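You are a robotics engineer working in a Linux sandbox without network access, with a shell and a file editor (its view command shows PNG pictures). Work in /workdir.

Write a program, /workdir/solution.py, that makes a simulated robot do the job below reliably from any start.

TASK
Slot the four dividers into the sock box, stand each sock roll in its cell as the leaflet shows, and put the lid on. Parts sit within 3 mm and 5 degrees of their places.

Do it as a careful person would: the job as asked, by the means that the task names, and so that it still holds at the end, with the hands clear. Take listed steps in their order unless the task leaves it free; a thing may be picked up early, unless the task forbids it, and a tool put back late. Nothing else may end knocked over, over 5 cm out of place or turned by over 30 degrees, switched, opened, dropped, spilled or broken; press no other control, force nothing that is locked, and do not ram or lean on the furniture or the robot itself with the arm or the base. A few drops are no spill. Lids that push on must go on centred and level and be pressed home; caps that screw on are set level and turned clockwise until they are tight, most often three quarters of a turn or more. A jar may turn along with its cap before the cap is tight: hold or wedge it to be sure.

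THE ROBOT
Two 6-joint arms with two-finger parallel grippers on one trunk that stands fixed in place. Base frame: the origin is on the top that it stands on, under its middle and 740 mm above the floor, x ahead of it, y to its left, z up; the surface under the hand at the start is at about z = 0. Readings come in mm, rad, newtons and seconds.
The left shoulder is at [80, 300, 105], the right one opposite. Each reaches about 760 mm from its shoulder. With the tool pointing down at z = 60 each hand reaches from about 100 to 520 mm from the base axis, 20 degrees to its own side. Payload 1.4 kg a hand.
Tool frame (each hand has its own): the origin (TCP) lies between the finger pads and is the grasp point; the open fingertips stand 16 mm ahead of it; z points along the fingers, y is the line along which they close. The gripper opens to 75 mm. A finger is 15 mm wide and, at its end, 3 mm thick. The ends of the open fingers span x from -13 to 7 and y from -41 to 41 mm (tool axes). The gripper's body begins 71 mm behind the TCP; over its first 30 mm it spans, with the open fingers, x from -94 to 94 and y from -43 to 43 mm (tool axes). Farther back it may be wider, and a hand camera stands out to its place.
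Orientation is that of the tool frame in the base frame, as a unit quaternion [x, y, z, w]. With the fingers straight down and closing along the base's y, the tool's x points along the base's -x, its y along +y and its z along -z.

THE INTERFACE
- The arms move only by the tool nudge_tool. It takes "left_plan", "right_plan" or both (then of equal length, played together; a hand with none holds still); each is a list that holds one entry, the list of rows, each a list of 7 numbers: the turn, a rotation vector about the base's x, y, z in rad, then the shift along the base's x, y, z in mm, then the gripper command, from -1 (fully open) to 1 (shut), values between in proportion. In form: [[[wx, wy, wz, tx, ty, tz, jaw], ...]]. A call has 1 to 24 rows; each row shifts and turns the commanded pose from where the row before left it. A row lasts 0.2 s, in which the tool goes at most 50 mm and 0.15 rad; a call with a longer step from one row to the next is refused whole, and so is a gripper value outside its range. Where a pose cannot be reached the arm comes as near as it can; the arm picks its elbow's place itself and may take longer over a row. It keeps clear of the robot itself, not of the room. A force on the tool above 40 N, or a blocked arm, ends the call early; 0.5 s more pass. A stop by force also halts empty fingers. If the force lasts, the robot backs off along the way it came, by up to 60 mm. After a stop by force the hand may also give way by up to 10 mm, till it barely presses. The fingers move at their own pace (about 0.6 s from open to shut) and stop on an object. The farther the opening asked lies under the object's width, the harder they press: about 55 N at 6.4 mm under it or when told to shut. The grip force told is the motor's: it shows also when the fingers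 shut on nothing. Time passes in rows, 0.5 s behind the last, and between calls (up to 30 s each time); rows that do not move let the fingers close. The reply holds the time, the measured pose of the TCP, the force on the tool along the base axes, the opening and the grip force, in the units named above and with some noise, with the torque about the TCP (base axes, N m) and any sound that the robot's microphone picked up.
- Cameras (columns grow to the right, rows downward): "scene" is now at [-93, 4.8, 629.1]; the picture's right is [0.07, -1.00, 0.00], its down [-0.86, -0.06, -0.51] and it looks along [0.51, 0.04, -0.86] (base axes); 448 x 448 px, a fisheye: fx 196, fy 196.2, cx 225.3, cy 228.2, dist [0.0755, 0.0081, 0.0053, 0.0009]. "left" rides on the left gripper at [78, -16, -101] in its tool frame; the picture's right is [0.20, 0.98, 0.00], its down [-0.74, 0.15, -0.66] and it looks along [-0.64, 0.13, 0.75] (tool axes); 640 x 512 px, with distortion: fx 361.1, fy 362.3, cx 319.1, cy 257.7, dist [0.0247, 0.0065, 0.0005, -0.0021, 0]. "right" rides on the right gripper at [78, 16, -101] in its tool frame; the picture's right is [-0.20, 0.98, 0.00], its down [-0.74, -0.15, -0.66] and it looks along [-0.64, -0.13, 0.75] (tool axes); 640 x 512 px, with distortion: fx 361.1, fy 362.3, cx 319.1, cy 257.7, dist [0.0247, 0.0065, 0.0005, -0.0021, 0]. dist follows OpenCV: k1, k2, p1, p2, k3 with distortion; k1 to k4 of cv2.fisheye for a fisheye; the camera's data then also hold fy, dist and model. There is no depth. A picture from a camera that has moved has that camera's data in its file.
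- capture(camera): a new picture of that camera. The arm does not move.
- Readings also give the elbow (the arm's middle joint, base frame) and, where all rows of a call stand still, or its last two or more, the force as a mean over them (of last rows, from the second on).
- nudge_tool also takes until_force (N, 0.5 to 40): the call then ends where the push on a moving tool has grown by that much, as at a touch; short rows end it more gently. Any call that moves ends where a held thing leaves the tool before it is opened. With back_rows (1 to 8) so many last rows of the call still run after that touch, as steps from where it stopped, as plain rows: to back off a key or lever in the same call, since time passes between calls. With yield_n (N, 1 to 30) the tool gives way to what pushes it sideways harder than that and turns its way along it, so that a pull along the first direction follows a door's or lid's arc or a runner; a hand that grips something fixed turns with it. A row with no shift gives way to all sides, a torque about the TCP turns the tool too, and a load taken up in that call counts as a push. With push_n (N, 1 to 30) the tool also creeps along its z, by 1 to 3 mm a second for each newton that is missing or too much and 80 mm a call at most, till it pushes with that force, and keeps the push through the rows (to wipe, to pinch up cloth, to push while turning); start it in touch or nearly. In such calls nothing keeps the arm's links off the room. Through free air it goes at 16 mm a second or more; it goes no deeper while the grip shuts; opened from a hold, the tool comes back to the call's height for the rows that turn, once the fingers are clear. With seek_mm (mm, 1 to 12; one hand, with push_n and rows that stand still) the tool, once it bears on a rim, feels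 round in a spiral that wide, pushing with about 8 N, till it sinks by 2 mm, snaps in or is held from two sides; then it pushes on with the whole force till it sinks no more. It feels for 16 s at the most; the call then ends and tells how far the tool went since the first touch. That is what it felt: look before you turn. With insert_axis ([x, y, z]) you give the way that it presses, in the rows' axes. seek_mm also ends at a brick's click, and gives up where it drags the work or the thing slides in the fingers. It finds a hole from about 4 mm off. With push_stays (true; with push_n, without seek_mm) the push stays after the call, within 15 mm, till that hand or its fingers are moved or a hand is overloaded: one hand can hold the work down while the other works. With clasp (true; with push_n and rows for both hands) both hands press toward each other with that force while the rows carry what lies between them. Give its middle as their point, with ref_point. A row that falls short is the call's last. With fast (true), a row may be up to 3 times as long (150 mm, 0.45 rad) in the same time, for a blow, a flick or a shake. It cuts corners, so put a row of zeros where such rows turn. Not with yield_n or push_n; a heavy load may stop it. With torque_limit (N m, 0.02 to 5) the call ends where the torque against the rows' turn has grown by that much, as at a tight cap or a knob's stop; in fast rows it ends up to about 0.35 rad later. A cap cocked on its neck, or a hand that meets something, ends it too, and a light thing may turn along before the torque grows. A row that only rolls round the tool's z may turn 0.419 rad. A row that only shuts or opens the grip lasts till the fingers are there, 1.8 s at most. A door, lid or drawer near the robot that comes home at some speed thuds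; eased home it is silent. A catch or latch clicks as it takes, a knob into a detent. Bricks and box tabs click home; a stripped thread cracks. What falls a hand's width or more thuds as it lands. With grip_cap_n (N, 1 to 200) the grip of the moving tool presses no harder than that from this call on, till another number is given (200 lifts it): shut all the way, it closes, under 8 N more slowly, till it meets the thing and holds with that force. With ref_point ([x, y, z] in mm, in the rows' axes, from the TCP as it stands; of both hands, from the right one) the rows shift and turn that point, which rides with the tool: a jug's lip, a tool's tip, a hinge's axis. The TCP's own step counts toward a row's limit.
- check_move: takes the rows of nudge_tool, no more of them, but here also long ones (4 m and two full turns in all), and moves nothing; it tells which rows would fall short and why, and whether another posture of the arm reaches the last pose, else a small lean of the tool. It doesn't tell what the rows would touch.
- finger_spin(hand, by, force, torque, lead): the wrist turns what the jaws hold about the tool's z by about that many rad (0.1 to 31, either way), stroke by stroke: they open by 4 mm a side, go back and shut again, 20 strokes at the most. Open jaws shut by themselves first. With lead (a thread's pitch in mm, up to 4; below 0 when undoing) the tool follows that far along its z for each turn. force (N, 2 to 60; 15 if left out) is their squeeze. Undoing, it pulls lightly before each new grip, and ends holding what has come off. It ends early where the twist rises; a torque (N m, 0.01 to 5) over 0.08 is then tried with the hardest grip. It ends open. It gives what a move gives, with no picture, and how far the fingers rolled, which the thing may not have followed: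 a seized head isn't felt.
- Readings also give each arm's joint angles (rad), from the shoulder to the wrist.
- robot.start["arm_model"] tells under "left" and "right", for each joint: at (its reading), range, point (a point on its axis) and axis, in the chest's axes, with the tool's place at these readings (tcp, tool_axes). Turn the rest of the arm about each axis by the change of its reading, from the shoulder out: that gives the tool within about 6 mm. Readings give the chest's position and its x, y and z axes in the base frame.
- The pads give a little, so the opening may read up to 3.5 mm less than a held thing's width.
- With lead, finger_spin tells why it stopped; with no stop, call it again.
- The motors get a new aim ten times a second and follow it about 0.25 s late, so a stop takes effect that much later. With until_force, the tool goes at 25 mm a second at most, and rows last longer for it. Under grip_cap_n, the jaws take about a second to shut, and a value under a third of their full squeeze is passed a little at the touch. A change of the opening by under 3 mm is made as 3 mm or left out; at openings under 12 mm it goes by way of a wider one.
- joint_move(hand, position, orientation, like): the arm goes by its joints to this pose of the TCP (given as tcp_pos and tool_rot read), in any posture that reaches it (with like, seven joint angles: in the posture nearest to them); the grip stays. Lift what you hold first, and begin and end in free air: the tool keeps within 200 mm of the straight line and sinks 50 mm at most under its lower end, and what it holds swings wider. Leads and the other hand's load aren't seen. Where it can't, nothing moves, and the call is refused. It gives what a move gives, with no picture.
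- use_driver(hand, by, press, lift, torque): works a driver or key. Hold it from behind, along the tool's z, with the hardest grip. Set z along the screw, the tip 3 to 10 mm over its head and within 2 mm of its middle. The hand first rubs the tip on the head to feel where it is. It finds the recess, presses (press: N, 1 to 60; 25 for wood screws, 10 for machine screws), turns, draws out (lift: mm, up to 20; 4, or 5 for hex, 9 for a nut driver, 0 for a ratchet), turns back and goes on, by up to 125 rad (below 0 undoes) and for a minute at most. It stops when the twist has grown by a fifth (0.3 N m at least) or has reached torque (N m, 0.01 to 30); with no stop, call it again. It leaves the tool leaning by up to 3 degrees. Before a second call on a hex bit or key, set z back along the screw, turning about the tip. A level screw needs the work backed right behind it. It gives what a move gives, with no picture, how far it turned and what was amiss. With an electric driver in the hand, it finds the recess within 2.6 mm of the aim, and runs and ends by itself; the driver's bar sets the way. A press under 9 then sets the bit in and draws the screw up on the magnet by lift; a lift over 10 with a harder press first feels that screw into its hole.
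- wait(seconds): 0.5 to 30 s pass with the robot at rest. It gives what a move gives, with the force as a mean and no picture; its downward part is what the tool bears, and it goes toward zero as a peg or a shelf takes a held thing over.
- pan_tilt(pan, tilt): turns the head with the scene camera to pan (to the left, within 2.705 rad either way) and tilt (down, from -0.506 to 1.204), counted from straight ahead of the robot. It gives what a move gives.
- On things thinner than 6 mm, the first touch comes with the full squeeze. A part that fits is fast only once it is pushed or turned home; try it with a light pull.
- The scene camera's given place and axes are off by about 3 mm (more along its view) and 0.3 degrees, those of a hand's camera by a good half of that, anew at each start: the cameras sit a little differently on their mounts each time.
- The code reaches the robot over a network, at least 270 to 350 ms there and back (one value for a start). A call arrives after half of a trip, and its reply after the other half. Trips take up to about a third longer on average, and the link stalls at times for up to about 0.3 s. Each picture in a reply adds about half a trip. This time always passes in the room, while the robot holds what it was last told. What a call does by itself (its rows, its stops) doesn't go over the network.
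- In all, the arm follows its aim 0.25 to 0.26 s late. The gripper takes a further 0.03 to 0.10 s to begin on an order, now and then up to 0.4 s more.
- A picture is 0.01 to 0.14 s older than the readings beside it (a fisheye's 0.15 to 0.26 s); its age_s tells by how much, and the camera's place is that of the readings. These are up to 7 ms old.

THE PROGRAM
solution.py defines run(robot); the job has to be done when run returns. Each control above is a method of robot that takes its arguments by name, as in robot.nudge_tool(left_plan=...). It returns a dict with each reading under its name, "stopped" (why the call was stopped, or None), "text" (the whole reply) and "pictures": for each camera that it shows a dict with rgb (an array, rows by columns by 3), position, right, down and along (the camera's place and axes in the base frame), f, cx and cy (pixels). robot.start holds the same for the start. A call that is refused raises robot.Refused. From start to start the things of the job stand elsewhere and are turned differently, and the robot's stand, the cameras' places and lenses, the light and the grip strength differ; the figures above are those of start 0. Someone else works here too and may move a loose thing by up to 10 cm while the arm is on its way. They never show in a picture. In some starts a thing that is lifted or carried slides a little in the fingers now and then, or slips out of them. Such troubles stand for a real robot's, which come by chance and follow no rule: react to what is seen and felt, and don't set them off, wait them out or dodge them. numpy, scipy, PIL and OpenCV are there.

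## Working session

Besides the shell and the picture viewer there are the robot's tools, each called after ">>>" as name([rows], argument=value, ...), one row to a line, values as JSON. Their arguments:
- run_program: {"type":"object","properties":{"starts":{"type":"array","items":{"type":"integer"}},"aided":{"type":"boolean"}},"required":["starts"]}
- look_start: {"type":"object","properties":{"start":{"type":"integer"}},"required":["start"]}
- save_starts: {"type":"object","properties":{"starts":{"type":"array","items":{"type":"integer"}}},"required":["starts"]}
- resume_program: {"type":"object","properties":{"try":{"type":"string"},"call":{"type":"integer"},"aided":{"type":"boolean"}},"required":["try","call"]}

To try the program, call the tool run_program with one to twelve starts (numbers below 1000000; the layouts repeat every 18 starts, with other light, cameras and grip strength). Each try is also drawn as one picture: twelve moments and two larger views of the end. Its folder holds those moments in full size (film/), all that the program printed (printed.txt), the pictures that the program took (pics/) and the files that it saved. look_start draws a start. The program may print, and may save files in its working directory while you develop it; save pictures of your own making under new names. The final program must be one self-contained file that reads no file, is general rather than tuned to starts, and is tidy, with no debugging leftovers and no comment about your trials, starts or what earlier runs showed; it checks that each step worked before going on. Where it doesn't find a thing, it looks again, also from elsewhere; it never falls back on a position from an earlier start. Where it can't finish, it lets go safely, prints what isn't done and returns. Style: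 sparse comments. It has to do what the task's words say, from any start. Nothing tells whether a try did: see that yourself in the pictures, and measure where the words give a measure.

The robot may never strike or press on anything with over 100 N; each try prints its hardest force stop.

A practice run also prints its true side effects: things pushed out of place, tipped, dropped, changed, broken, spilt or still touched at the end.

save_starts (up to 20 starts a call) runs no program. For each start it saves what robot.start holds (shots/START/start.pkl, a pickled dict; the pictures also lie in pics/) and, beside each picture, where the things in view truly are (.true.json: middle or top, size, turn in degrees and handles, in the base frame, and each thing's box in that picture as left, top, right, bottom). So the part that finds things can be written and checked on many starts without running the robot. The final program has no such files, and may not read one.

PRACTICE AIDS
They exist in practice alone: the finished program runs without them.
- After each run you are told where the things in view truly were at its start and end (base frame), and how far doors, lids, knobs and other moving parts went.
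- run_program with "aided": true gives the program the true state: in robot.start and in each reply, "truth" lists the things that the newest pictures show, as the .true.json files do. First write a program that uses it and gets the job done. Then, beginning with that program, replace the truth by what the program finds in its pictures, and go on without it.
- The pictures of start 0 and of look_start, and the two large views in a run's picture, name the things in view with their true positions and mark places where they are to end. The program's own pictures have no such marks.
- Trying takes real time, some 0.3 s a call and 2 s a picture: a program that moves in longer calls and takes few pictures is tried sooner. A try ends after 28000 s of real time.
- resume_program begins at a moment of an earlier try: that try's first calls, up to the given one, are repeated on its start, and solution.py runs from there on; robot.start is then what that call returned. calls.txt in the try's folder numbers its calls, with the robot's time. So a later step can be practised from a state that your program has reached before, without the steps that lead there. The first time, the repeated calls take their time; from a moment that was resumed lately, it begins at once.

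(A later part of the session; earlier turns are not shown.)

```bash
cd /workdir && cat src/c_view.py src/e_things.py
```

```text
# ---------------------------------------------------------------- pictures

class View:
    """A picture with its lens; T is the camera's frame."""

    def __init__(self, picture, table=100.0):
        self.rgb = cv2.GaussianBlur(np.asarray(picture['rgb'], np.float32), (0, 0), 0.6) + 4
        self.size = np.array(self.rgb.shape[1::-1])
        self.f, self.c = np.array([picture['f'], picture.get('fy', picture['f'])]), np.array([picture['cx'], picture['cy']])
        self.k = np.r_[picture.get('dist', []), np.zeros(5)]
        self.fisheye = picture.get('model') == 'fisheye'
        self.T = frame(picture['position'], Rot.from_matrix(np.array([picture[a] for a in ('right', 'down', 'along')]).T).as_matrix())
        self.free = np.ones(self.rgb.shape[:2], np.uint8)
        self.balance(table)

    def balance(self, table):
        """Measures colours against the table's: tone holds the logs of brightness, red to green and blue to green."""
        r, g, b = np.moveaxis(self.rgb / np.float32(table), -1, 0)
        self.light = (r + g + 0.5 * b) / 2.5
        self.channels = np.stack([r - b, self.light, 4 * r - 5.8 * g + 1.8 * b], -1)
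        self.tone = np.log(np.stack([np.cbrt(r * g * b), r / g, b / g], -1))
        warm = self.tone[..., 1] - self.tone[..., 2]
        self.wood = np.clip((warm - 0.25) / 0.25, 0, 1) * (self.tone[..., 1] < 0.75 * warm) * (self.tone[..., 1] > 0.1)

    def pixels(self, P):
        """Pixels of points in the camera's frame."""
        x, y, z = np.moveaxis(P, -1, 0)
        k = self.k
        if self.fisheye:
            r = np.hypot(x, y) + 1e-9
            t = np.minimum(np.arctan2(r, z), 1.5)
            s = t * np.polyval([*k[3::-1], 1], t * t) / r
            return np.stack([x * s, y * s], -1) * self.f + self.c
        z = np.maximum(z, 0.3 * np.hypot(x, y) + 1e-6)
        x, y = x / z, y / z
        r2 = x * x + y * y
        s = np.polyval([k[4], k[1], k[0], 1], np.minimum(r2, 2))
        return np.stack([x * s + 2 * k[2] * x * y + k[3] * (r2 + 2 * x * x), y * s + 2 * k[3] * x * y + k[2] * (r2 + 2 * y * y)], -1) * self.f + self.c

    def project(self, P):
        return self.pixels(apply(inv(self.T), P))

    def at(self, image, uv):
        flat = uv.reshape(-1, uv.shape[-2], 2).astype(np.float32)
        return cv2.remap(image, flat, None, cv2.INTER_LINEAR).reshape(uv.shape[:-1] + image.shape[2:])

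    def sample(self, image, P):
        """An image's values at points of the room, and whether these are in sight."""
        uv = self.project(P)
        return self.at(image, uv), self.at(self.free, uv) > 0

    def hide(self, P, pad=3):
        """Marks the outline of points in the camera's frame as covered."""
        if not self.fisheye:
            a, b = P[P[:, 2] > 5, None], P[P[:, 2] <= 5]
            P = np.r_[a[:, 0], (a + (b - a) * (a[..., 2:] - 5) / (a[..., 2:] - b[:, 2:])).reshape(-1, 3)]
            if not len(P):
                return
            area, P = cv2.intersectConvexConvex(cv2.convexHull(np.float32(P[:, :2] / P[:, 2:])), np.float32([[-1, -1], [1, -1], [1, 1], [-1, 1]]))
            if area <= 0:
                return
            P = np.c_[P[:, 0], np.ones(len(P))]
        hull = cv2.convexHull(self.pixels(P).round().astype(np.int32))
        cv2.fillConvexPoly(self.free, hull, 0)
        cv2.polylines(self.free, [hull], True, 0, 2 * pad + 1)

    def cover(self, solids, pad=1):
        for solid in solids:
            self.hide(apply(inv(self.T), solid.hull()), pad)


WARM, LIGHT, RED, ANY = range(4)  # oak is the warmest thing in sight, walnut the reddest


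def edge(a, b, side, channel, step=5.0, weight=1.0):
    """Rows of point, tangent, the side on which the channel is higher, that channel and a weight."""
    a, b = np.asarray(a, float), np.asarray(b, float)
    n = max(1, round(np.linalg.norm(b - a) / step))
    return np.c_[a + np.outer((np.arange(n) + 0.5) / n, b - a), np.tile([*unit(b - a), *side, channel, weight], (n, 1))]


def sides(half):
    """Outward normal, tangent, distance and half length of a rectangle's sides."""
    return [(s * u, t, a, b) for u, t, (a, b) in ((X, Y, half), (Y, X, half[::-1])) for s in (1, -1)]


def profiles(view, E, T, reach):
    """Contrast across each edge point in sight, and how its pixel moves across the edge with a twist of T."""
    P = apply(T, E[:, :3])
    uv = view.pixels(P)
    keep = (P[:, 2] > 20) & (uv > 3).all(1) & (uv < view.size - 4).all(1)
    E, P, uv = E[keep], P[keep], uv[keep]
    if not len(E):
        return E, uv, np.zeros((0, 2 * reach + 1)), np.zeros(0, bool), np.zeros((0, 6))
    t = unit(view.pixels(P + E[:, 3:6] @ T[:3, :3].T) - uv)
    n = t @ [[0, 1], [-1, 0]]
    n *= np.where(((view.pixels(P + E[:, 6:9] @ T[:3, :3].T) - uv) * n).sum(1) < 0, -1, 1)[:, None]
    across = uv[:, None] + np.arange(-reach - 1, reach + 2)[:, None] * n[:, None]
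    value = sum(view.at(view.channels, across + s * t[:, None]) for s in (-2, 0, 2)) / 3
    g = (value[:, 2:] - value[:, :-2]) / (uniform_filter1d(value[..., 1], 9, axis=1)[:, 1:-1, None] + 0.1)
    g = np.choose(E[:, 9:10].astype(int), [*np.moveaxis(g, 2, 0), np.linalg.norm(g[..., :2], axis=2)])
    free = view.at(view.free, across[:, 1:-1]) > 0
    J = np.stack([((view.pixels(apply(T @ twist(d), E[:, :3])) - uv) * n).sum(1) / d.sum() for d in np.diag([1e-4] * 3 + [0.02] * 3)], 1)
    return E, uv, g * free, free.all(1), J


class Fit:
    """Fits a model's edges, from the frame T with the covariance C; model(eye) lists the edges seen from eye."""

    def __init__(self, view, model, T, C, search=50):
        self.T, self.C, self.hits, self.share, self.strain, self.good = T, C, 0, 0.0, 0.0, False
        start, prior, d = inv(view.T) @ T, np.linalg.inv(C), np.zeros(6)

        def look(reach):
            T = start @ twist(d)
            return profiles(view, model(inv(T)[:3, 3]), T, reach)

        if search:
            E, _, g, _, J = look(search)
            if len(E) < 8:
                return
            rng, S, strength = np.random.default_rng(0), 1.5 * C, np.tanh(np.maximum(g, 0) / 0.1).astype(np.float32)
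            for blur in np.geomspace(max(search / 8, 1.5), 1, 8):
                soft = cv2.GaussianBlur(strength, (0, 1), blur) * np.sqrt(blur) * E[:, 10:11]
                D = rng.multivariate_normal(d, S, 1200, method='cholesky')
                k = np.clip((D @ J.T).round().astype(int) + search, 0, 2 * search)
                best = D[np.argsort(0.5 * ((D @ prior) * D).sum(1) - soft[np.arange(len(E)), k].sum(1))[:60]]
                d, S = best[:20].mean(0), 1.3 * np.cov(best.T) + 1e-4 * C
        for reach in (2, 2, 2) if view.fisheye else (6, 4, 3, 3, 2):
            E, uv, g, free, J = look(reach + 1)
            if free.sum() < 8:
                return
            k = 1 + np.argmax(g[:, 1:-1] * np.exp(-0.25 * np.linspace(-1, 1, 2 * reach + 1) ** 2), 1)
            a, b, c = (g[np.arange(len(g)), k + i] for i in (-1, 0, 1))
            good = free & (b > 0.025) & (b >= np.maximum(a, c))
            off = k - reach - 1 + np.clip(0.5 * (a - c) / np.minimum(a - 2 * b + c, -1e-6), -0.5, 0.5)
            step = np.zeros(6)
            for _ in range(6):
                w = good * E[:, 10] * np.minimum(b / 0.1, 1) ** 2 / (1 + ((off - J @ step) / (0.3 * reach)) ** 2) ** 2 / 0.8 ** 2
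                H = J.T @ (J * w[:, None])
                step = np.linalg.solve(H + prior, J.T @ (w * off) - prior @ d)
            d = untwist(twist(d) @ twist(step))
        self.edges, self.uv, self.free, self.hit = E, uv, free, good & (np.abs(off - J @ step) < 1)
        self.T, self.C, self.d, self.H = T @ twist(d), np.linalg.inv(H + prior), d, H
        self.pull = (H + prior) @ d
        self.hits, self.share, self.strain = self.hit.sum(), self.hit.sum() / free.sum(), d @ prior @ d


# ---------------------------------------------------------------- the things

PAD = frame([2, 0, -5])  # the tool's frame from the middle of its pads


class Divider:
    width, opening, leans = 4.0, 15.0, range(0, 31, 5)

    def __init__(self, kind, T):
        self.name, self.T, self.placed = kind, T, False
        self.half, self.edges = LENGTH[kind] / 2, divider_edges(kind)
        self.balls = np.c_[grid(np.linspace(3 - self.half, self.half - 3, 15), [0], [3, TALL - 3]), np.full(30, 3)]

    def solids(self):
        return [block(self.T, [self.half, self.width / 2], TALL)]

    def grasps(self, lean):
        """Costs and frames of the tool. The camera has to see the end behind the fingers."""
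        return [((60 - end) / 5, upright([0, 0, 0], yaw) @ tool_at([end - self.half, 0, TALL - 14], 0, lean) @ PAD)
                for yaw in (0, np.pi) for end in (60, 48, 42, 36)]


class Roll:
    width, opening, leans = 2 * ROLL_R, 66.0, range(0, 41, 5)
    balls = np.r_[np.c_[ring(ROLL_R - 4, 4, 8), np.full(8, 4)], [[0, 0, ROLL_H / 2, ROLL_R]]]

    def __init__(self, T):
        self.name, self.T, self.placed, self.tones = None, T, False, []

    def solids(self):
        return [block(self.T, [0, 0], ROLL_H, ROLL_R)]

    def grasps(self, lean):
        return [(0, tool_at([0, 0, ROLL_H - 15], yaw, lean) @ PAD) for yaw in np.arange(0, 360, 15) * DEG]


class Lid:
    width, opening, leans = 2 * KNOB_R, 54.0, range(0, 46, 5)
    balls = np.c_[outline(BOX - 5, 5, 25), np.full(len(outline(BOX - 5, 5, 25)), 6)]
    edges = staticmethod(lid_edges)

    def __init__(self, T):
        self.name, self.T, self.placed = 'lid', T, False

    def solids(self):
        return [block(self.T, BOX, LID_TOP), block(self.T, [0, 0], KNOB_TOP, KNOB_R)]

    def grasps(self, lean):
        return [(0, tool_at([0, 0, KNOB_TOP - 6], yaw, lean) @ PAD) for yaw in np.arange(0, 360, 10) * DEG]


def border(T, bar, height):
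    """The four sides of a frame as big as the box."""
    return [block(T @ frame(u * (a - bar / 2)), np.abs(u * bar / 2 + t * b)[:2], height) for u, t, a, b in sides(BOX)]


def turned(T, n):
    return [T @ upright([0, 0, 0], 2 * np.pi * k / n) for k in range(n)]
```

```bash
cd /workdir && cat src/d_find.py
```

```text
# ---------------------------------------------------------------- finding things

# Tones of the socks, as View.tone measures them.
SOCKS = {'black': (-0.8, 0.02, 0.02), 'grey': (-0.02, 0.01, 0.0), 'white': (0.45, 0.03, -0.04),
         'blue': (-0.31, -0.28, 0.43), 'green': (-0.41, -0.4, -0.34), 'teal': (-0.27, -0.62, 0.01),
         'red': (-0.41, 0.79, -0.04), 'yellow': (0.0, 0.17, -0.87), 'pink': (0.22, 0.38, 0.11)}
MAP_X, MAP_Y = np.arange(-240, 960, 4.0), np.arange(-640, 1000, 4.0)
MAP = grid(MAP_X, MAP_Y).reshape(len(MAP_X), len(MAP_Y), 2)


def level(P, z):
    return np.concatenate([P[..., :2], np.full(P.shape[:-1] + (1,), z)], -1)


def outline(half, z, step=12.0):
    return np.concatenate([edge(u * a - t * b + z * Z, u * a + t * b + z * Z, u, 0, step)[:, :3] for u, t, a, b in sides(half)])


def match(view, image, inside, outside, yaws=(0.0,), hidden=0.5):
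    """For each yaw, a map of the table: the image's mean at a shape's inside points less that at its outside points."""
    points = np.r_[inside, outside]
    weights = np.r_[np.full(len(inside), 1 / len(inside)), np.full(len(outside), -1 / len(outside))]
    half = int(np.linalg.norm(points[:, :2], axis=1).max() / 4) + 1
    score = np.zeros((len(yaws), *MAP.shape[:2]), np.float32)
    for z in np.unique(points[:, 2]):
        value, free = view.sample(image, level(MAP, z))
        plane, on = np.float32((value - hidden) * free), points[:, 2] == z
        for k, yaw in enumerate(yaws):
            kernel = np.zeros((2 * half + 1,) * 2, np.float32)
            np.add.at(kernel, tuple(((points[on] @ rot(Z * yaw).T)[:, :2] / 4).round().astype(int).T + half), weights[on])
            score[k] += cv2.filter2D(plane, -1, kernel, borderType=cv2.BORDER_CONSTANT)
    return score


def best_match(score, yaws):
    k, i, j = np.unravel_index(score.argmax(), score.shape)
    return upright([*MAP[i, j], 0], yaws[k]), score.max()


def flat(turn, shift, rise=0.5):
    """Covariance for a thing that stands on the table."""
    return np.diag(np.array([0.1 * DEG, 0.1 * DEG, turn * DEG, shift, shift, rise]) ** 2)


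def levelled(T, z=0.0):
    return upright([T[0, 3], T[1, 3], z], yaw_of(T))


def box_outline(eye):
    return np.concatenate([edge(u * a - t * (b - 5) + Z * z, u * a + t * (b - 5) + Z * z, -u, WARM, 8)
                           for u, t, a, b in sides(BOX) for z in [RIM if eye @ u < a else 0]])


def find_box(view):
    yaws = np.arange(-90, 90, 4) * DEG
    T, score = best_match(match(view, view.wood, np.r_[outline(BOX - 7, 0), outline(BOX - 7, RIM), outline(BOX / 2, RIM)],
                                np.r_[outline(BOX + 45, 0), outline(BOX + 25, RIM)], yaws), yaws)
    fit = Fit(view, box_outline, T, flat(3, 8), 8)
    if score > 0.4 and fit.share > 0.5:
        T = levelled(fit.T)
        return T if T[:3, 0] @ T[:3, 3] > 0 else T @ upright([0, 0, 0], np.pi)


def frame_edges(half, bar, z):
    """Both borders of a wooden frame's lit top."""
    return np.concatenate([edge(u * (a - d) - t * (b - d - 3) + Z * z, u * (a - d) + t * (b - d - 3) + Z * z, u * s, LIGHT)
                           for u, t, a, b in sides(half) for d, s in ((0, -1), (bar, 1))])


def lid_edges(eye):
    """The lid's frame has its origin under the plug."""
    P = ring(KNOB_R, KNOB_TOP, 32)
    knob = [edge(a, b, -unit(a * [1, 1, 0]), WARM) for a, b in zip(P, np.roll(P, 1, 0)) if (eye - a)[:2] @ a[:2] < 0]
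    return np.concatenate([frame_edges(BOX, LID_BAR, LID_TOP), *knob])


def find_lid(view):
    yaws = np.arange(-90, 90, 3) * DEG
    T, score = best_match(match(view, view.wood, outline(BOX - LID_BAR / 2, LID_TOP),
                                np.r_[outline(BOX - 35, LID_TOP), outline(BOX + 14, LID_TOP)], yaws), yaws)
    fit = Fit(view, lid_edges, T, flat(2, 5), 4)
    if score > 0.35 and fit.share > 0.4:
        return levelled(fit.T)


def sheet_edges(eye):
    """The leaflet's frame has its origin at the middle of its lower edge, z up the sheet and y to its left."""
    w, h = SHEET[0] / 2, SHEET[1]
    return np.r_[edge(-Y * w, Y * w, Z, LIGHT), edge(Z * h - Y * w, Z * h + Y * w, -Z, LIGHT),
                 edge(Y * w, Y * w + Z * h, -Y, LIGHT), edge(-Y * w, Z * h - Y * w, Y, LIGHT)]


def find_sheet(view, box):
    lean = frame(R=rot(Y * SHEET_LEAN))
    inside = apply(lean, np.r_[grid([0], np.arange(-200, 201, 20), [9]), grid([0], [-203, 203], [40, 80, 120])])
    outside = np.r_[grid([-12], np.arange(-200, 201, 20), [0]), apply(lean, grid([0], [-222, 222], [9, 40, 80, 120]))]
    yaws = yaw_of(box) + np.arange(-40, 41, 2) * DEG
    score = match(view, np.clip((view.light - 1.1) / 0.4, 0, 1) * (view.wood < 0.5), inside, outside, yaws)
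    T, score = best_match(score * (apply(inv(box), level(MAP, 0))[..., 0] > BOX[0]), yaws)
    C = adjoint(inv(lean)) @ flat(1.5, 5) @ adjoint(inv(lean)).T + np.diag([0, 2 * DEG, 0, 0, 0, 0]) ** 2
    fit = Fit(view, sheet_edges, T @ lean, C, 6)
    if score > 0.4:
        return fit.T


def box_edges(eye):
    E = []
    for u, t, a, b in sides(BOX):
        E.append(edge(u * a - t * (b - 3) + Z * RIM, u * a + t * (b - 3) + Z * RIM, -u, WARM if eye @ u < a else LIGHT))
        E.append(edge(u * (a - WALL) - t * (b - 10) + Z * RIM, u * (a - WALL) + t * (b - 10) + Z * RIM, u, LIGHT))
    return np.concatenate(E)


def spirals(view, T, reach):
    """Centres, scores and tones of the socks' spirals in the plane of T, the best first."""
    x, y = np.mgrid[-19:20, -19:20]
    r, angle = np.hypot(x, y), np.arctan2(y, x)
    window = np.clip((18 - r) / 3, 0, 1) * np.clip(r / 3, 0, 1)
    window /= window.sum()
    wave = np.exp(1j * (r * 2 * np.pi / SPIRAL - angle))
    sectors = window * np.maximum(np.cos(angle - np.arange(8)[:, None, None] * np.pi / 4), 0) ** 2 * 4
    axis = np.arange(-reach - 19, reach + 20)
    tone, free = view.sample(view.tone, apply(T, grid(axis, axis, [0])).reshape(len(axis), len(axis), 3))
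    detail = np.clip(tone[..., 0] - cv2.GaussianBlur(tone[..., 0], (0, 0), 2.5), -0.15, 0.15) * free
    power, seen = (fftconvolve(a, window, 'valid') for a in (detail ** 2, free * 1.0))
    answer = fftconvolve(detail, (window * wave)[::-1, ::-1], 'valid')
    score = np.abs(answer) / np.sqrt(power + 0.015 ** 2) * (seen > 0.8)
    found = []
    for i, j in np.argwhere((score == maximum_filter(score, 35)) & (score > 0.3)):
        if min(i, j) > 0 and max(i, j) < 2 * reach:
            patch = np.s_[i:i + 39, j:j + 39]
            fine = [0.5 * (a - c) / (a - 2 * b + c) for a, b, c in (score[i - 1:i + 2, j], score[i, j - 1:j + 2])]
            match = (sectors * detail[patch] * (wave * np.conj(answer[i, j])).real).sum((1, 2)) / abs(answer[i, j])
            even = np.sort(match / np.sqrt((sectors * detail[patch] ** 2).sum((1, 2)) + 0.015 ** 2))[:4].mean()
            if even > 0.2:
                found.append((apply(T, np.r_[np.array([i, j]) - reach + fine, 0]), even, np.median(tone[patch][(r < 17) & free[patch]], 0)))
    return sorted(found, key=lambda f: -f[1])


def tone_gap(tone, name):
    """How far a tone lies from a sock's, in standard deviations."""
    want = np.array(SOCKS[name])
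    return np.linalg.norm((tone - want) / np.r_[0.2, np.full(2, 0.04 + 0.1 * np.linalg.norm(want[1:]))], axis=-1)


def table_top(view, limit, known):
    """A map of the table: the hull of its grey within a limiting map, and of what is known to stand on it."""
    tone, free = view.sample(view.tone, level(MAP, 0))
    grey = np.uint8((np.abs(tone) < [0.3, 0.05, 0.05]).all(-1) & free & limit)
    _, label, stats, _ = cv2.connectedComponentsWithStats(cv2.erode(grey, np.ones((7, 7))))
    hull = cv2.convexHull(cv2.findNonZero(np.uint8((label == 1 + stats[1:, 4].argmax()) | known)))
    return cv2.erode(cv2.fillConvexPoly(np.zeros_like(grey), hull, 1), np.ones((5, 5))) > 0


def roll_hints(view):
    """A map of how likely the scene picture makes a roll. Grey shows by its shaded foot, white by its top."""
    shade, maps = view.tone[..., 0], []
    plain = (np.abs(view.tone[..., 1:]) < 0.09).all(-1)
    bare = plain & (np.abs(shade + 0.12) < 0.33)
    for name, tone in SOCKS.items():
        if name == 'grey':
            around = cv2.medianBlur(np.uint8(np.clip(128 + 100 * shade, 0, 255)), 31) / 100 - 1.28
            like = np.clip(cv2.GaussianBlur(np.abs(shade - around), (0, 0), 1.5) / 0.15, 0, 1) * plain * (np.abs(shade + 0.2) < 0.45)
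        else:
            lit = view.tone + np.clip(tone[0] - shade, 0, 0.1 if name == 'white' else 0.7)[..., None] * X
            like = np.clip(3.5 - tone_gap(lit, name), 0, 1) * ~bare
        heights = {'grey': (-8, 12), 'white': (52, 64)}.get(name, (4, 32, 60))
        inside, outside = np.concatenate([ring(r, z, 8) for r in (8, 17) for z in heights]), np.r_[ring(42, heights[0]), ring(42, heights[-1])]
        maps.append(match(view, np.float32(np.maximum(like, 0.15 * ~bare)), inside, outside, hidden=0.2)[0])
    return np.max(maps, 0)


def rack_hints(view):
    """A map of how much wood stands about each place."""
    return match(view, view.wood, np.concatenate([ring(r, TALL / 2, r // 3) for r in (30, 60, 90, 120)]), ring(220, 0, 40), hidden=0)[0]


def divider_edges(kind, held=False):
    """The divider's frame has its origin at the middle of its lower edge."""
    x, y, c, channel = LENGTH[kind] / 2, THICK[kind] / 2, CHAMFER, ANY if held else WARM if kind == 'long' else RED
    corners = np.array([[x - c, 0, TALL], [c - x, 0, TALL], [-x, 0, TALL - c], [-x, 0, c], [c - x, 0, 0], [x - c, 0, 0], [x, 0, c], [x, 0, TALL - c]])
    ahead = np.roll(corners, -1, 0)
    normals = unit(np.cross(Y, ahead - corners))

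    def model(eye):
        E, seen = [], ((eye - corners) * normals).sum(1) > 0
        for k, (a, b, n) in enumerate(zip(corners, ahead, normals)):
            if held or n[2] > -0.5:
                for t in (Y, -Y):
                    if seen[k] != (eye @ t > y):
                        E.append(edge(a + t * y, b + t * y, -n - t, channel, 3))
                    elif seen[k] and n[2] > 0.9:
                        E.append(edge(a + t * y, b + t * y, -t, LIGHT, 3))
            if seen[k] != seen[k - 1]:
                E.append(edge(a - Y / 2, a + Y / 2, -n - normals[k - 1], channel, weight=4))
            elif seen[k] and abs(a[0]) == x:
                E.append(edge(a - Y / 2, a + Y / 2, Z, LIGHT, weight=3))
        return np.concatenate(E)
    return model


def find_dividers(views, T, clear):
    """Kinds and frames of the dividers that stand about the frame T, roughly along its x, where clear(points) holds."""
    along, across, slopes = np.arange(-260, 261, 2.0), np.arange(-220, 221.0), np.arange(-0.5, 0.5, 0.008)
    ridges, tones = [], []
    for z in TALL + np.array([0, 4, 8]):
        P = apply(T, grid(along, across, [z])).reshape(len(along), len(across), 3)
        total = count = tone = 0
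        for view in views:
            value, free = view.sample(view.channels, P)
            value = cv2.GaussianBlur(value, (0, 0), 0.7, sigmaY=1.5)
            beside = np.maximum(np.roll(value, 4, 1), np.roll(value, -4, 1))
            ridge = (value - beside)[..., [WARM, RED]].max(-1) / (value[..., LIGHT] + 0.2)
            free = cv2.erode(np.uint8(free), np.ones((3, 9)))
            total += free * (np.clip(ridge / 0.12, 0, 1) * (value[..., WARM] > 0.2 * value[..., LIGHT]) * clear(P) - 0.35)
            count, tone = count + free, tone + value * free[..., None]
        ridges.append(np.float32(total / np.maximum(count, 1)))
        tones.append(tone)
    found = []
    while len(found) < 6:
        best = (0,)
        for k, ridge in enumerate(ridges):
            for slope in slopes:
                straight = cv2.warpAffine(ridge, np.array([[1, 2 * slope, along[0] * slope], [0, 1, 0]]), ridge.shape[::-1], flags=17)
                sums = np.cumsum(straight, 0)
                sums = sums[110:] - sums[:-110]
                i, j = np.unravel_index(sums.argmax(), sums.shape)
                best = max(best, (sums[i, j], k, slope, i, j))
        if best[0] < 20:
            break
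        _, k, slope, i, j = best
        line = np.arange(len(along)), np.clip(j + along * slope, 0, len(across) - 1).round().astype(int)
        tone = (tones[k][line] * np.maximum(ridges[k][line], 0)[:, None])[i:i + 110].sum(0)
        kind = 'short' if tone[RED] > tone[WARM] else 'long'
        n = round(LENGTH[kind] / 2 / np.hypot(1, slope))
        sums = np.convolve(ridges[k][line], np.ones(n), 'same')
        x = np.average(along, weights=np.exp(sums - sums.max()))
        found.append((kind, T @ upright([x, across[j] + x * slope, 4 * k], np.arctan(slope))))
        for ridge in ridges:
            ridge[(np.abs(across - across[j] - along[:, None] * slope) < 10) & (np.abs(along - x) < n + 30)[:, None]] = -0.35
    return found


def read_panel(view, sheet):
    """The leaflet's view from above: names of the rolls by cell, back row first and from the left."""
    fit = Fit(view, sheet_edges, sheet, spread(2, 8), 40)
    discs = PANEL + grid([0], [0], [24.5, 0, -24.5])[:, None] + grid([0], [29.3, 0, -29.3], [0])
    tone, free = view.sample(view.tone, apply(fit.T, discs.reshape(9, 1, 3) + ring(5.5, 0)[:, ::-1]))
    tone = np.median(tone, 1) - [np.median(tone[..., 0]) + 0.15, 0.05, -0.08]
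    cost = np.array([tone_gap(tone / 0.65, name) for name in SOCKS]).T
    cells, names = linear_sum_assignment(cost ** 2)
    if fit.share > 0.5 and free.all() and cost[cells, names].max() < 5:
        return [list(SOCKS)[k] for k in names]
```

```bash
cd /workdir && cat src/f_job.py
```

```text
# ---------------------------------------------------------------- the job

SLOTS = [('long', upright([s * PITCH[0] / 2, 0, FLOOR], np.pi / 2)) for s in (1, -1)]
SLOTS += [('short', upright([0, s * PITCH[1] / 2, FLOOR])) for s in (-1, 1)]
CELLS = level(grid([1, 0, -1], [1, 0, -1]) * PITCH, FLOOR)
GROUND = level(MAP, 0)


class NoView(Trouble):
    """The arm cannot get its camera there."""


class Job:
    def __init__(self, robot):
        self.robot = robot
        self.arms = [Arm(robot, name, np.array([0, 0, 105.0])) for name in ('left', 'right')]
        self.box = self.sheet = self.plan = self.busy = None
        self.things, self.samples = [], {}

    # ---- the room

    def loose(self, kind):
        return [thing for thing in self.things if isinstance(thing, kind) and not thing.placed]

    def other(self, arm):
        return self.arms[arm is self.arms[0]]

    def solids(self, arm, but=None):
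        solids = MAST + self.other(arm).body()[:4]
        if self.sheet is not None:
            top = apply(inv(self.box) @ self.sheet, Z * SHEET[1])[0]
            solids += border(self.box, WALL, RIM) + [Solid(self.sheet @ frame([20, 0, SHEET[1] / 2]), [20, *SHEET / 2]),
                                                     Solid(self.box @ frame(X * (top + 545)), [500, 3000, 3000])]
        return solids + [solid for thing in self.things if thing not in (but, arm.held) for solid in thing.solids()]

    def park(self, arm):
        if np.abs(arm.q[0] + 125 * DEG) > 0.1:
            for raised in arm.raised[[2, 4]] if self.sheet is None else arm.raised[[4]]:
                arm.travel(np.r_[-125 * DEG, raised[1:]], self.solids(arm))

    def travel(self, arm, q):
        self.park(self.other(arm))
        arm.travel(q, self.solids(arm))

    def survey(self):
        """Looks over the table with the arms out of the way."""
        for pan, tilt in ((0.3, 1.0), (0.6, 0.9), (0.0, 1.1)):
            for arm in self.arms:
                self.park(arm)
            self.robot.pan_tilt(pan=pan, tilt=tilt)
            view = View(self.robot.capture(camera='scene')['pictures']['scene'])
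            colour = np.median(view.sample(view.rgb, grid(np.arange(60, 260, 8), np.arange(-200, 150, 8), [0]))[0], 0)
            view.balance(colour)
            view.cover(MAST + self.arms[0].body() + self.arms[1].body())
            if self.box is None:
                self.box = find_box(view)
            if self.sheet is None and self.box is not None:
                self.sheet = find_sheet(view, self.box)
            if not any(isinstance(thing, Lid) for thing in self.things) and (T := find_lid(view)) is not None:
                self.things.append(Lid(T))
            lids = [thing.solids()[0] for thing in self.things if isinstance(thing, Lid)]
            if self.sheet is not None and lids:
                break
        else:
            raise Trouble('box, lid or leaflet not found')
        wood = [block(self.box, BOX, RIM), *lids]
        limit = apply(inv(self.box), GROUND)[..., 0] < (inv(self.box) @ self.sheet)[0, 3] + 100
        self.top = table_top(view, limit, np.min([solid.gap(GROUND) for solid in wood], 0) < 40)
        view.cover(wood + [Solid(self.sheet @ frame(Z * SHEET[1] / 2), [0, *SHEET / 2])])
        far = np.linalg.norm(MAP - self.box[:2, 3], axis=2) / 2000
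        self.rack = GROUND[self.top][(rack_hints(view) - far)[self.top].argmax()]
        self.hints = roll_hints(view) - far
        self.unseen = self.top & (apply(inv(self.sheet), GROUND)[..., 0] < -20) & (wood[0].gap(GROUND + Z * 5) > 20)
        for arm in self.arms:
            self.samples.setdefault(arm.name, [colour])

    # ---- the hands' cameras

    def look(self, arm, need_box=False):
        """Takes a picture, and from it what it shows of the held thing, the box and the rolls."""
        samples, held = self.samples[arm.name], arm.held
        view = arm.look(self.robot.capture(camera=arm.name)['pictures'][arm.name], np.median(samples, 0))
        view.bare = view.free.copy()
        view.cover(MAST + self.other(arm).body() + arm.body()[-2:])
        if held:
            held.T = arm.pose() @ arm.hold
            view.cover(border(held.T, LID_BAR, LID_TOP) + held.solids()[1:] if isinstance(held, Lid) else held.solids(), 10)
        P = GROUND[::3, ::3][self.top[::3, ::3]]
        P = P[(block(self.box, BOX, RIM).gap(P + Z) > 60) & (np.linalg.norm(P - view.T[:3, 3], axis=1) < 450)]
        colour, free = view.sample(view.rgb, P)
        grey = free & (np.abs(view.sample(view.tone, P)[0]) < [0.8, 0.2, 0.2]).all(1)
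        if grey.sum() > 20 and not isinstance(held, Lid):
            samples += list(colour[grey][::8])
            view.balance(np.median(samples, 0))
        view.box = arm.fix(view, box_edges, self.box)
        if need_box and not view.box.good:
            raise Trouble('the box is not where it was')
        if not held and len(self.things) and sum(thing.placed for thing in self.things) < 13:
            self.note_rolls(view)
        return view

    def note_rolls(self, view):
        free = view.free.copy()
        view.cover([block(self.box @ frame(Z * ROLL_H), BOX, RIM - ROLL_H), Solid(self.sheet @ frame(Z * 185), [0, SHEET[0] / 2, 115])])
        eye = view.T[:3, 3]
        for p, score, tone in spirals(view, frame(level(eye + unit(view.T[:3, 2] * [1, 1, 0]) * 120, GROOVE)), 280):
            if min(tone_gap(tone, name) for name in SOCKS) < 4:
                near = [roll for roll in self.loose(Roll) if np.linalg.norm((roll.T[:3, 3] - p)[:2]) < 40]
                roll = near[0] if near else Roll(None)
                roll.T, roll.seen_in, roll.tones = frame(level(p, 0)), view, roll.tones + [tone]
                self.things = [thing for thing in self.things if thing not in near] + [roll]

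        sight = cv2.erode(view.free, np.ones((75, 75)), borderValue=0)

        def plain(P, reach):
            return view.sample(sight, level(P, GROOVE))[0] * (np.linalg.norm(level(P, GROOVE) - eye, axis=-1) < reach) > 0

        self.things = [thing for thing in self.things if thing not in self.loose(Roll) or thing.seen_in is view or not plain(thing.T[None, :3, 3], 260)[0]]
        self.unseen &= ~plain(GROUND, 330)
        view.free = free

    def view(self, arm, P, yaw=None, dist=280, angle=26, **needs):
        """Looks at a point from about that far, along about that yaw."""
        if yaw is None:
            yaw = np.arctan2(*(P - arm.kin.base)[1::-1])
        options = grid(np.arange(-180, 180, 12), np.arange(0, 46, 5), [0.8, 0.9, 1, 1.12, 1.25])
        sight = dist * np.array([-np.sin(angle * DEG), 0.1 * arm.side, np.cos(angle * DEG)])
        self.park(self.other(arm))
        arm.opening = 75.0
        for batch in np.array_split(options[np.argsort(np.abs(options - [0, 10, 1]) @ [1, 0.5, 100])], 15):
            poses = [tool_at([0, 0, 0], yaw + turn * DEG, lean * DEG) for turn, lean, _ in batch]
            q = arm.solve([shifted(T, P - apply(T, arm.mount[:3, 3] + k * sight)) for T, k in zip(poses, batch[:, 2])])
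            good = (arm.kin.margin(q) > 0.06) & (arm.gaps(q, self.solids(arm)) > [18, ROLL_H + 18]).all(1)
            if good.any():
                self.travel(arm, q[good.argmax()])
                return self.look(arm, **needs)
        raise NoView(f'no view for the {arm.name} arm')

    def calibrate(self, arm):
        """Learns where the arm truly is, from several views of the box."""
        if arm.calibrated:
            return
        P = apply(self.box, [0, 0, RIM])
        P -= unit((P - arm.kin.base) * [1, 1, 0]) * np.clip(np.linalg.norm(P - arm.kin.base) - 480, 0, 100)
        for turn in (-5, 50, -60):
            self.view(arm, P, np.arctan2(*(P - arm.kin.base)[1::-1]) + turn * DEG, need_box=True)
        arm.calibrated = True

    def read_leaflet(self):
        for turn, dist in ((0, 300), (15, 340), (-15, 270)):
            self.plan = read_panel(self.view(self.arms[0], apply(self.sheet, PANEL), yaw_of(self.sheet) + turn * DEG, dist, 20), self.sheet)
            if self.plan:
                return
        raise Trouble('cannot read the leaflet')

    # ---- taking things

    def rate(self, arm, poses, lift, solids, width):
        """What each pose of the tool costs, if it is also to rise straight from there."""
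        q = arm.solve(poses)
        margin = np.minimum(arm.kin.margin(q), arm.kin.margin(arm.solve([shifted(T, Z * lift) for T in poses])))
        cost, good = np.full(len(q), np.inf), margin > 0.04
        if good.any():
            gap = (arm.gaps(q[good], solids, width) - [0, 5]).min(1)
            cost[good] = np.where(gap > 0.5, 60 * np.exp(-gap / 4) + 40 * np.exp(-margin[good] / 0.12) + 3 * np.abs(q[good, 4:]).sum(1), np.inf)
        return cost

    def choose(self, arm, thing, ends, lift):
        """The cost, the tool's frame in the thing's and the thing's end frame that suit the arm best."""
        best, solids = (np.inf, None, None), self.solids(arm, thing)
        for lean in thing.leans:
            if lean / 2 < best[0]:
                costs, grasps = zip(*thing.grasps(lean * DEG))
                costs = lean / 2 + np.array(costs) + self.rate(arm, [thing.T @ G for G in grasps], 15, solids, thing.opening)
                pairs = [(k, E) for k in np.argsort(costs)[:max(2, 40 // len(ends))] if costs[k] < best[0] for E in ends]
                if pairs:
                    total = costs[[k for k, _ in pairs]] + self.rate(arm, [E @ grasps[k] for k, E in pairs], lift, solids, thing.width + 9)
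                    k, E = pairs[total.argmin()]
                    best = min(best, (total.min(), grasps[k], E), key=lambda b: b[0])
        return best

    def locate(self, arm, thing):
        view = self.look(arm)
        if isinstance(thing, Roll):
            found = thing.seen_in is view
        else:
            fit = view.fit = Fit(view, thing.edges, thing.T, spread([0.4, 0.4, 2], [8, 8 if isinstance(thing, Lid) else 4, 3]), 40)
            if found := fit.hits > 40 and fit.share > 0.55:
                thing.T = levelled(fit.T, fit.T[2, 3])
        if not found:
            if thing in self.things:
                self.things.remove(thing)
            raise Trouble(f'the {thing.name} is not where it was')

    def take(self, arm, thing, ends, lift):
        """Grasps a thing so that it can be set down at one of the end frames, and returns that frame."""
        for _ in range(3):
            _, G, end = self.choose(arm, thing, ends, lift)
            if G is None:
                raise Trouble(f'no grasp on the {thing.name}')
            before, arm.opening = thing.T, 75.0
            self.travel(arm, arm.way_up(before @ G, 60, 25)[-1])
            self.locate(arm, thing)
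            if np.linalg.norm((thing.T - before)[:3, 3]) < 12:
                break
        self.grasp(arm, thing, G, thing.opening)
        return end

    def grasp(self, arm, thing, G, opening):
        way = arm.way_up(thing.T @ G, 30)
        arm.grip(opening)
        arm.glide(arm.pose(way[-1]))
        arm.settle(arm.pose(way[-1]), near=1.5, turn=0.012)
        arm.follow(way[-3::-2], 12)
        arm.settle(thing.T @ G, near=0.8, turn=0.008)
        arm.grip(0.0)
        arm.held, arm.hold = thing, inv(arm.pose()) @ thing.T
        if isinstance(thing, Divider):
            arm.hold = twist(untwist(arm.hold @ G) * [0, 1, 0, 1, 0, 1]) @ inv(G)
        else:
            arm.hold[1, 3] -= apply(arm.hold, G[2, 3] * Z)[1]
        self.check_grip(arm)

    def check_grip(self, arm):
        thing = arm.held
        if abs(arm.width + 1 - thing.width) > 1.5 + thing.width / 12:
            raise Trouble(f'the {thing.name} is not in the fingers')

    def lift(self, arm, height):
        arm.follow(arm.way_up(arm.pose(), height)[1:], 20)

    def release(self, arm, opening):
        arm.held.T = arm.pose() @ arm.hold
        arm.grip(opening)
        arm.held = None

    def in_hand(self, arm, view, model, C):
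        """Measures how the held thing sits in the fingers."""
        view.free = view.bare
        fit = view.fit = Fit(view, model, arm.pose() @ arm.hold, C, 25)
        if fit.share > 0.5:
            arm.hold = inv(arm.pose()) @ fit.T
        return fit

    # ---- dividers

    def find_dividers(self, arm):
        T = upright(self.rack, yaw_of(self.box) + np.pi / 2)
        if T[:3, 0] @ (self.rack - arm.kin.base) < 0:
            T = turned(T, 2)[1]
        views = [self.view(arm, apply(T, [x, y, TALL]), yaw_of(T), 280, 25) for x, y in ((-80, 70), (-30, 0), (-50, -60))]
        found = find_dividers(views, T, lambda P: block(self.box, BOX, RIM).gap(P) > 8)
        self.things = [thing for thing in self.things if thing not in self.loose(Divider)] + [Divider(*f) for f in found]

    def slot(self, kind, place):
        arm, ends = self.arms[0], turned(self.box @ place, 2)
        if not any(thing.name == kind for thing in self.loose(Divider)):
            self.find_dividers(arm)
        options = [thing for thing in self.loose(Divider) if thing.name == kind]
        if not options:
            raise Trouble(f'no {kind} divider found')
        thing = min(options, key=lambda thing: self.choose(arm, thing, ends, 90)[0])
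        end = self.take(arm, thing, ends, 90)
        behind = X * np.sign(arm.hold[0, 0])

        def tool(height, back=0.0, yaw=0.0):
            return end @ upright(Z * (height - FLOOR) + behind * back, yaw) @ inv(arm.hold)

        arm.glide(shifted(arm.pose(), Z * 15), 10, 0)
        self.lift(arm, 85 - thing.T[2, 3])
        self.travel(arm, arm.way_up(tool(70, 100), 30)[-1])
        self.in_hand(arm, self.look(arm), divider_edges(kind, True), spread([0.3, 1.5, 0.25], [3, 1.5, 3]))
        arm.centre(apply(arm.hold, apply(inv(arm.hold), [0, 0, 0]) * [1, 0, 1])[1])
        yaw = max((-15 * DEG, 15 * DEG), key=lambda yaw: arm.kin.margin(arm.solve([tool(92, 0, yaw)]))[0])
        self.travel(arm, arm.solve([tool(96, 0, yaw)])[0])
        self.look(arm, need_box=True)
        arm.glide(tool(86, 0, yaw), 10)
        arm.settle(tool(86, 0, yaw), arm.hold[:3, 3], 1.2, 0.012)
        arm.glide(tool(66, 0, yaw), 10, 0)
        arm.glide(tool(66), 10, 0)
        mouth = 59 if kind == 'long' else 36
        arm.glide(tool(mouth), 8)
        self.look(arm, need_box=True)
        arm.settle(tool(mouth), arm.hold[:3, 3], 0.8, 0.006)
        arm.glide(tool(FLOOR - 1), 5)
        self.release(arm, thing.opening)
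        self.lift(arm, 70)
        thing.T, thing.placed = end, True
        self.view(arm, apply(end, Z * TALL + behind * 20), yaw_of(end) + np.pi * (behind[0] > 0), 240, 28, need_box=True)

    # ---- rolls

    def name_rolls(self):
        """Names the loose rolls by their tones, and returns the names that are left over."""
        rolls, names = self.loose(Roll), [name for name in SOCKS if not any(thing.placed and thing.name == name for thing in self.things)]
        cost = np.array([tone_gap(np.median(roll.tones, 0) + 0.1 * X, name) for roll in rolls for name in names]).reshape(len(rolls), len(names))
        for roll in rolls:
            roll.name = None
        for i, j in zip(*linear_sum_assignment(np.minimum(cost, 5) ** 2)):
            rolls[i].name = names[j] if cost[i, j] < 4 else None
        return set(names) - {roll.name for roll in rolls}

    def find_rolls(self):
        far, arm = np.linalg.norm(GROUND - self.arms[0].kin.base, axis=2) > 620, self.arms[0]
        while self.name_rolls() and self.unseen.any():
            k = np.where(self.unseen, self.hints + 0.2 * (far == (arm.side < 0)), -9).argmax()
            P, arm = GROUND.reshape(-1, 3)[k], self.arms[int(far.flat[k])]
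            self.unseen &= np.linalg.norm(GROUND - P, axis=2) > 40
            self.calibrate(arm)
            try:
                self.view(arm, P + Z * GROOVE, dist=240, angle=27)
            except NoView:
                pass

    def carry(self, arm, end):
        """Lifts the held roll over everything and sets it down."""
        self.lift(arm, 92)
        self.travel(arm, arm.way_up(end @ inv(arm.hold), 96 - end[2, 3])[-1])
        self.check_grip(arm)
        self.look(arm)
        self.set_down(arm, end)

    def set_down(self, arm, end):
        T = end @ inv(arm.hold)
        way = arm.way_up(shifted(T, Z * 4), max(arm.pose()[2, 3] - T[2, 3] - 4, 0))
        arm.follow(way[-2::-1], 15)
        arm.settle(shifted(T, Z * 4), arm.hold[:3, 3], 0.5, 0.008)
        arm.glide(shifted(T, -Z * 0.5), 3)
        self.release(arm, 57.0)
        self.lift(arm, 60)

    def relay(self, roll):
        """Moves a roll to a free spot that the left arm reaches well."""
        P = GROUND[::6, ::6][(self.top & ~self.unseen)[::6, ::6]]
        reach = np.linalg.norm(P - self.arms[0].kin.base, axis=1)
        room = np.min([solid.gap(P + Z * 30) for solid in self.solids(self.arms[0], roll) + [block(self.box, BOX, RIM)]], 0)
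        P = P[(reach > 250) & (reach < 440) & (room > ROLL_R + 45)]
        for arm in self.arms:
            self.park(self.other(arm))
            for p in P[np.argsort(np.linalg.norm(P - (arm.kin.base + roll.T[:3, 3]) / 2, axis=1))[:12:4]]:
                if self.choose(arm, roll, turned(frame(p), 24), 15)[1] is not None:
                    self.calibrate(arm)
                    return self.carry(arm, self.take(arm, roll, turned(frame(p), 24), 15))
        raise Trouble(f'the {roll.name} roll is out of reach')

    def stand(self, name, cell):
        arm, seat = self.arms[0], self.box @ frame(cell)
        self.find_rolls()
        roll = next((roll for roll in self.loose(Roll) if roll.name == name), None)
        if roll is None:
            raise Trouble(f'the {name} roll was not found')
        self.park(self.other(arm))
        if self.choose(arm, roll, turned(seat, 24), 90)[1] is None:
            self.relay(roll)
            roll.T = frame(level(roll.T[:3, 3], 0))
        end = self.take(arm, roll, turned(seat, 24), 90)
        G = inv(arm.hold)
        self.carry(arm, end)
        roll.placed = True
        for _ in range(4):
            found = spirals(self.view(arm, apply(self.box, cell * 0.7 + Z * GROOVE), dist=230, need_box=True), seat @ frame(Z * GROOVE), 25)
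            if not found:
                raise Trouble(f'the {name} roll does not stand in its cell')
            off = (found[0][0] - seat[:3, 3]) * [1, 1, 0]
            roll.T = shifted(end, off)
            log('     ROLL', name, 'off', off, 'tool', off @ arm.pose()[:3, :3], 'score %.2f' % found[0][1])
            if np.linalg.norm(off) < 1.4:
                return
            self.grasp(arm, roll, G, 58.0)
            arm.glide(shifted(arm.pose(), Z * 4), 4, 0)
            self.set_down(arm, end)

    # ---- lid

    def cover(self):
        arm, lid = self.arms[0], self.loose(Lid)[0]
        ends = turned(self.box @ frame(Z * (RIM - LID_PLUG)), 2)
        view = self.view(arm, apply(lid.T, Z * LID_TOP), dist=330, angle=25)
        fit = view.fit = Fit(view, lid_edges, lid.T, spread([0.4, 0.4, 2], [10, 10, 3]), 40)
        lid.T = levelled(fit.T, fit.T[2, 3])
        end = self.take(arm, lid, ends, 30)

        def tool(height):
            return shifted(end, Z * height) @ inv(arm.hold)

        self.lift(arm, 100)
        self.travel(arm, arm.solve([tool(35)])[0])
        self.in_hand(arm, self.look(arm), lid_edges, spread([2, 2, 2], 4))
        arm.glide(tool(30), 10)
        arm.settle(tool(30), arm.hold[:3, 3], 1.0, 0.006)
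        self.in_hand(arm, self.look(arm), lid_edges, spread([1, 1, 1], 2))
        arm.glide(tool(8), 8)
        arm.settle(tool(8), arm.hold[:3, 3], 0.4, 0.004)
        self.in_hand(arm, self.look(arm), lid_edges, spread([1, 1, 1], 2))
        arm.glide(tool(-2), 2)
        self.in_hand(arm, self.look(arm), lid_edges, spread([1, 1, 1], 2))
        self.release(arm, lid.opening)
        lid.placed = True
        self.lift(arm, 45)
        P = apply(self.box, Z * RIM)
        for turn in (0, -50):
            self.view(arm, P, np.arctan2(*(P - arm.kin.base)[1::-1]) + turn * DEG)
        self.park(arm)
```

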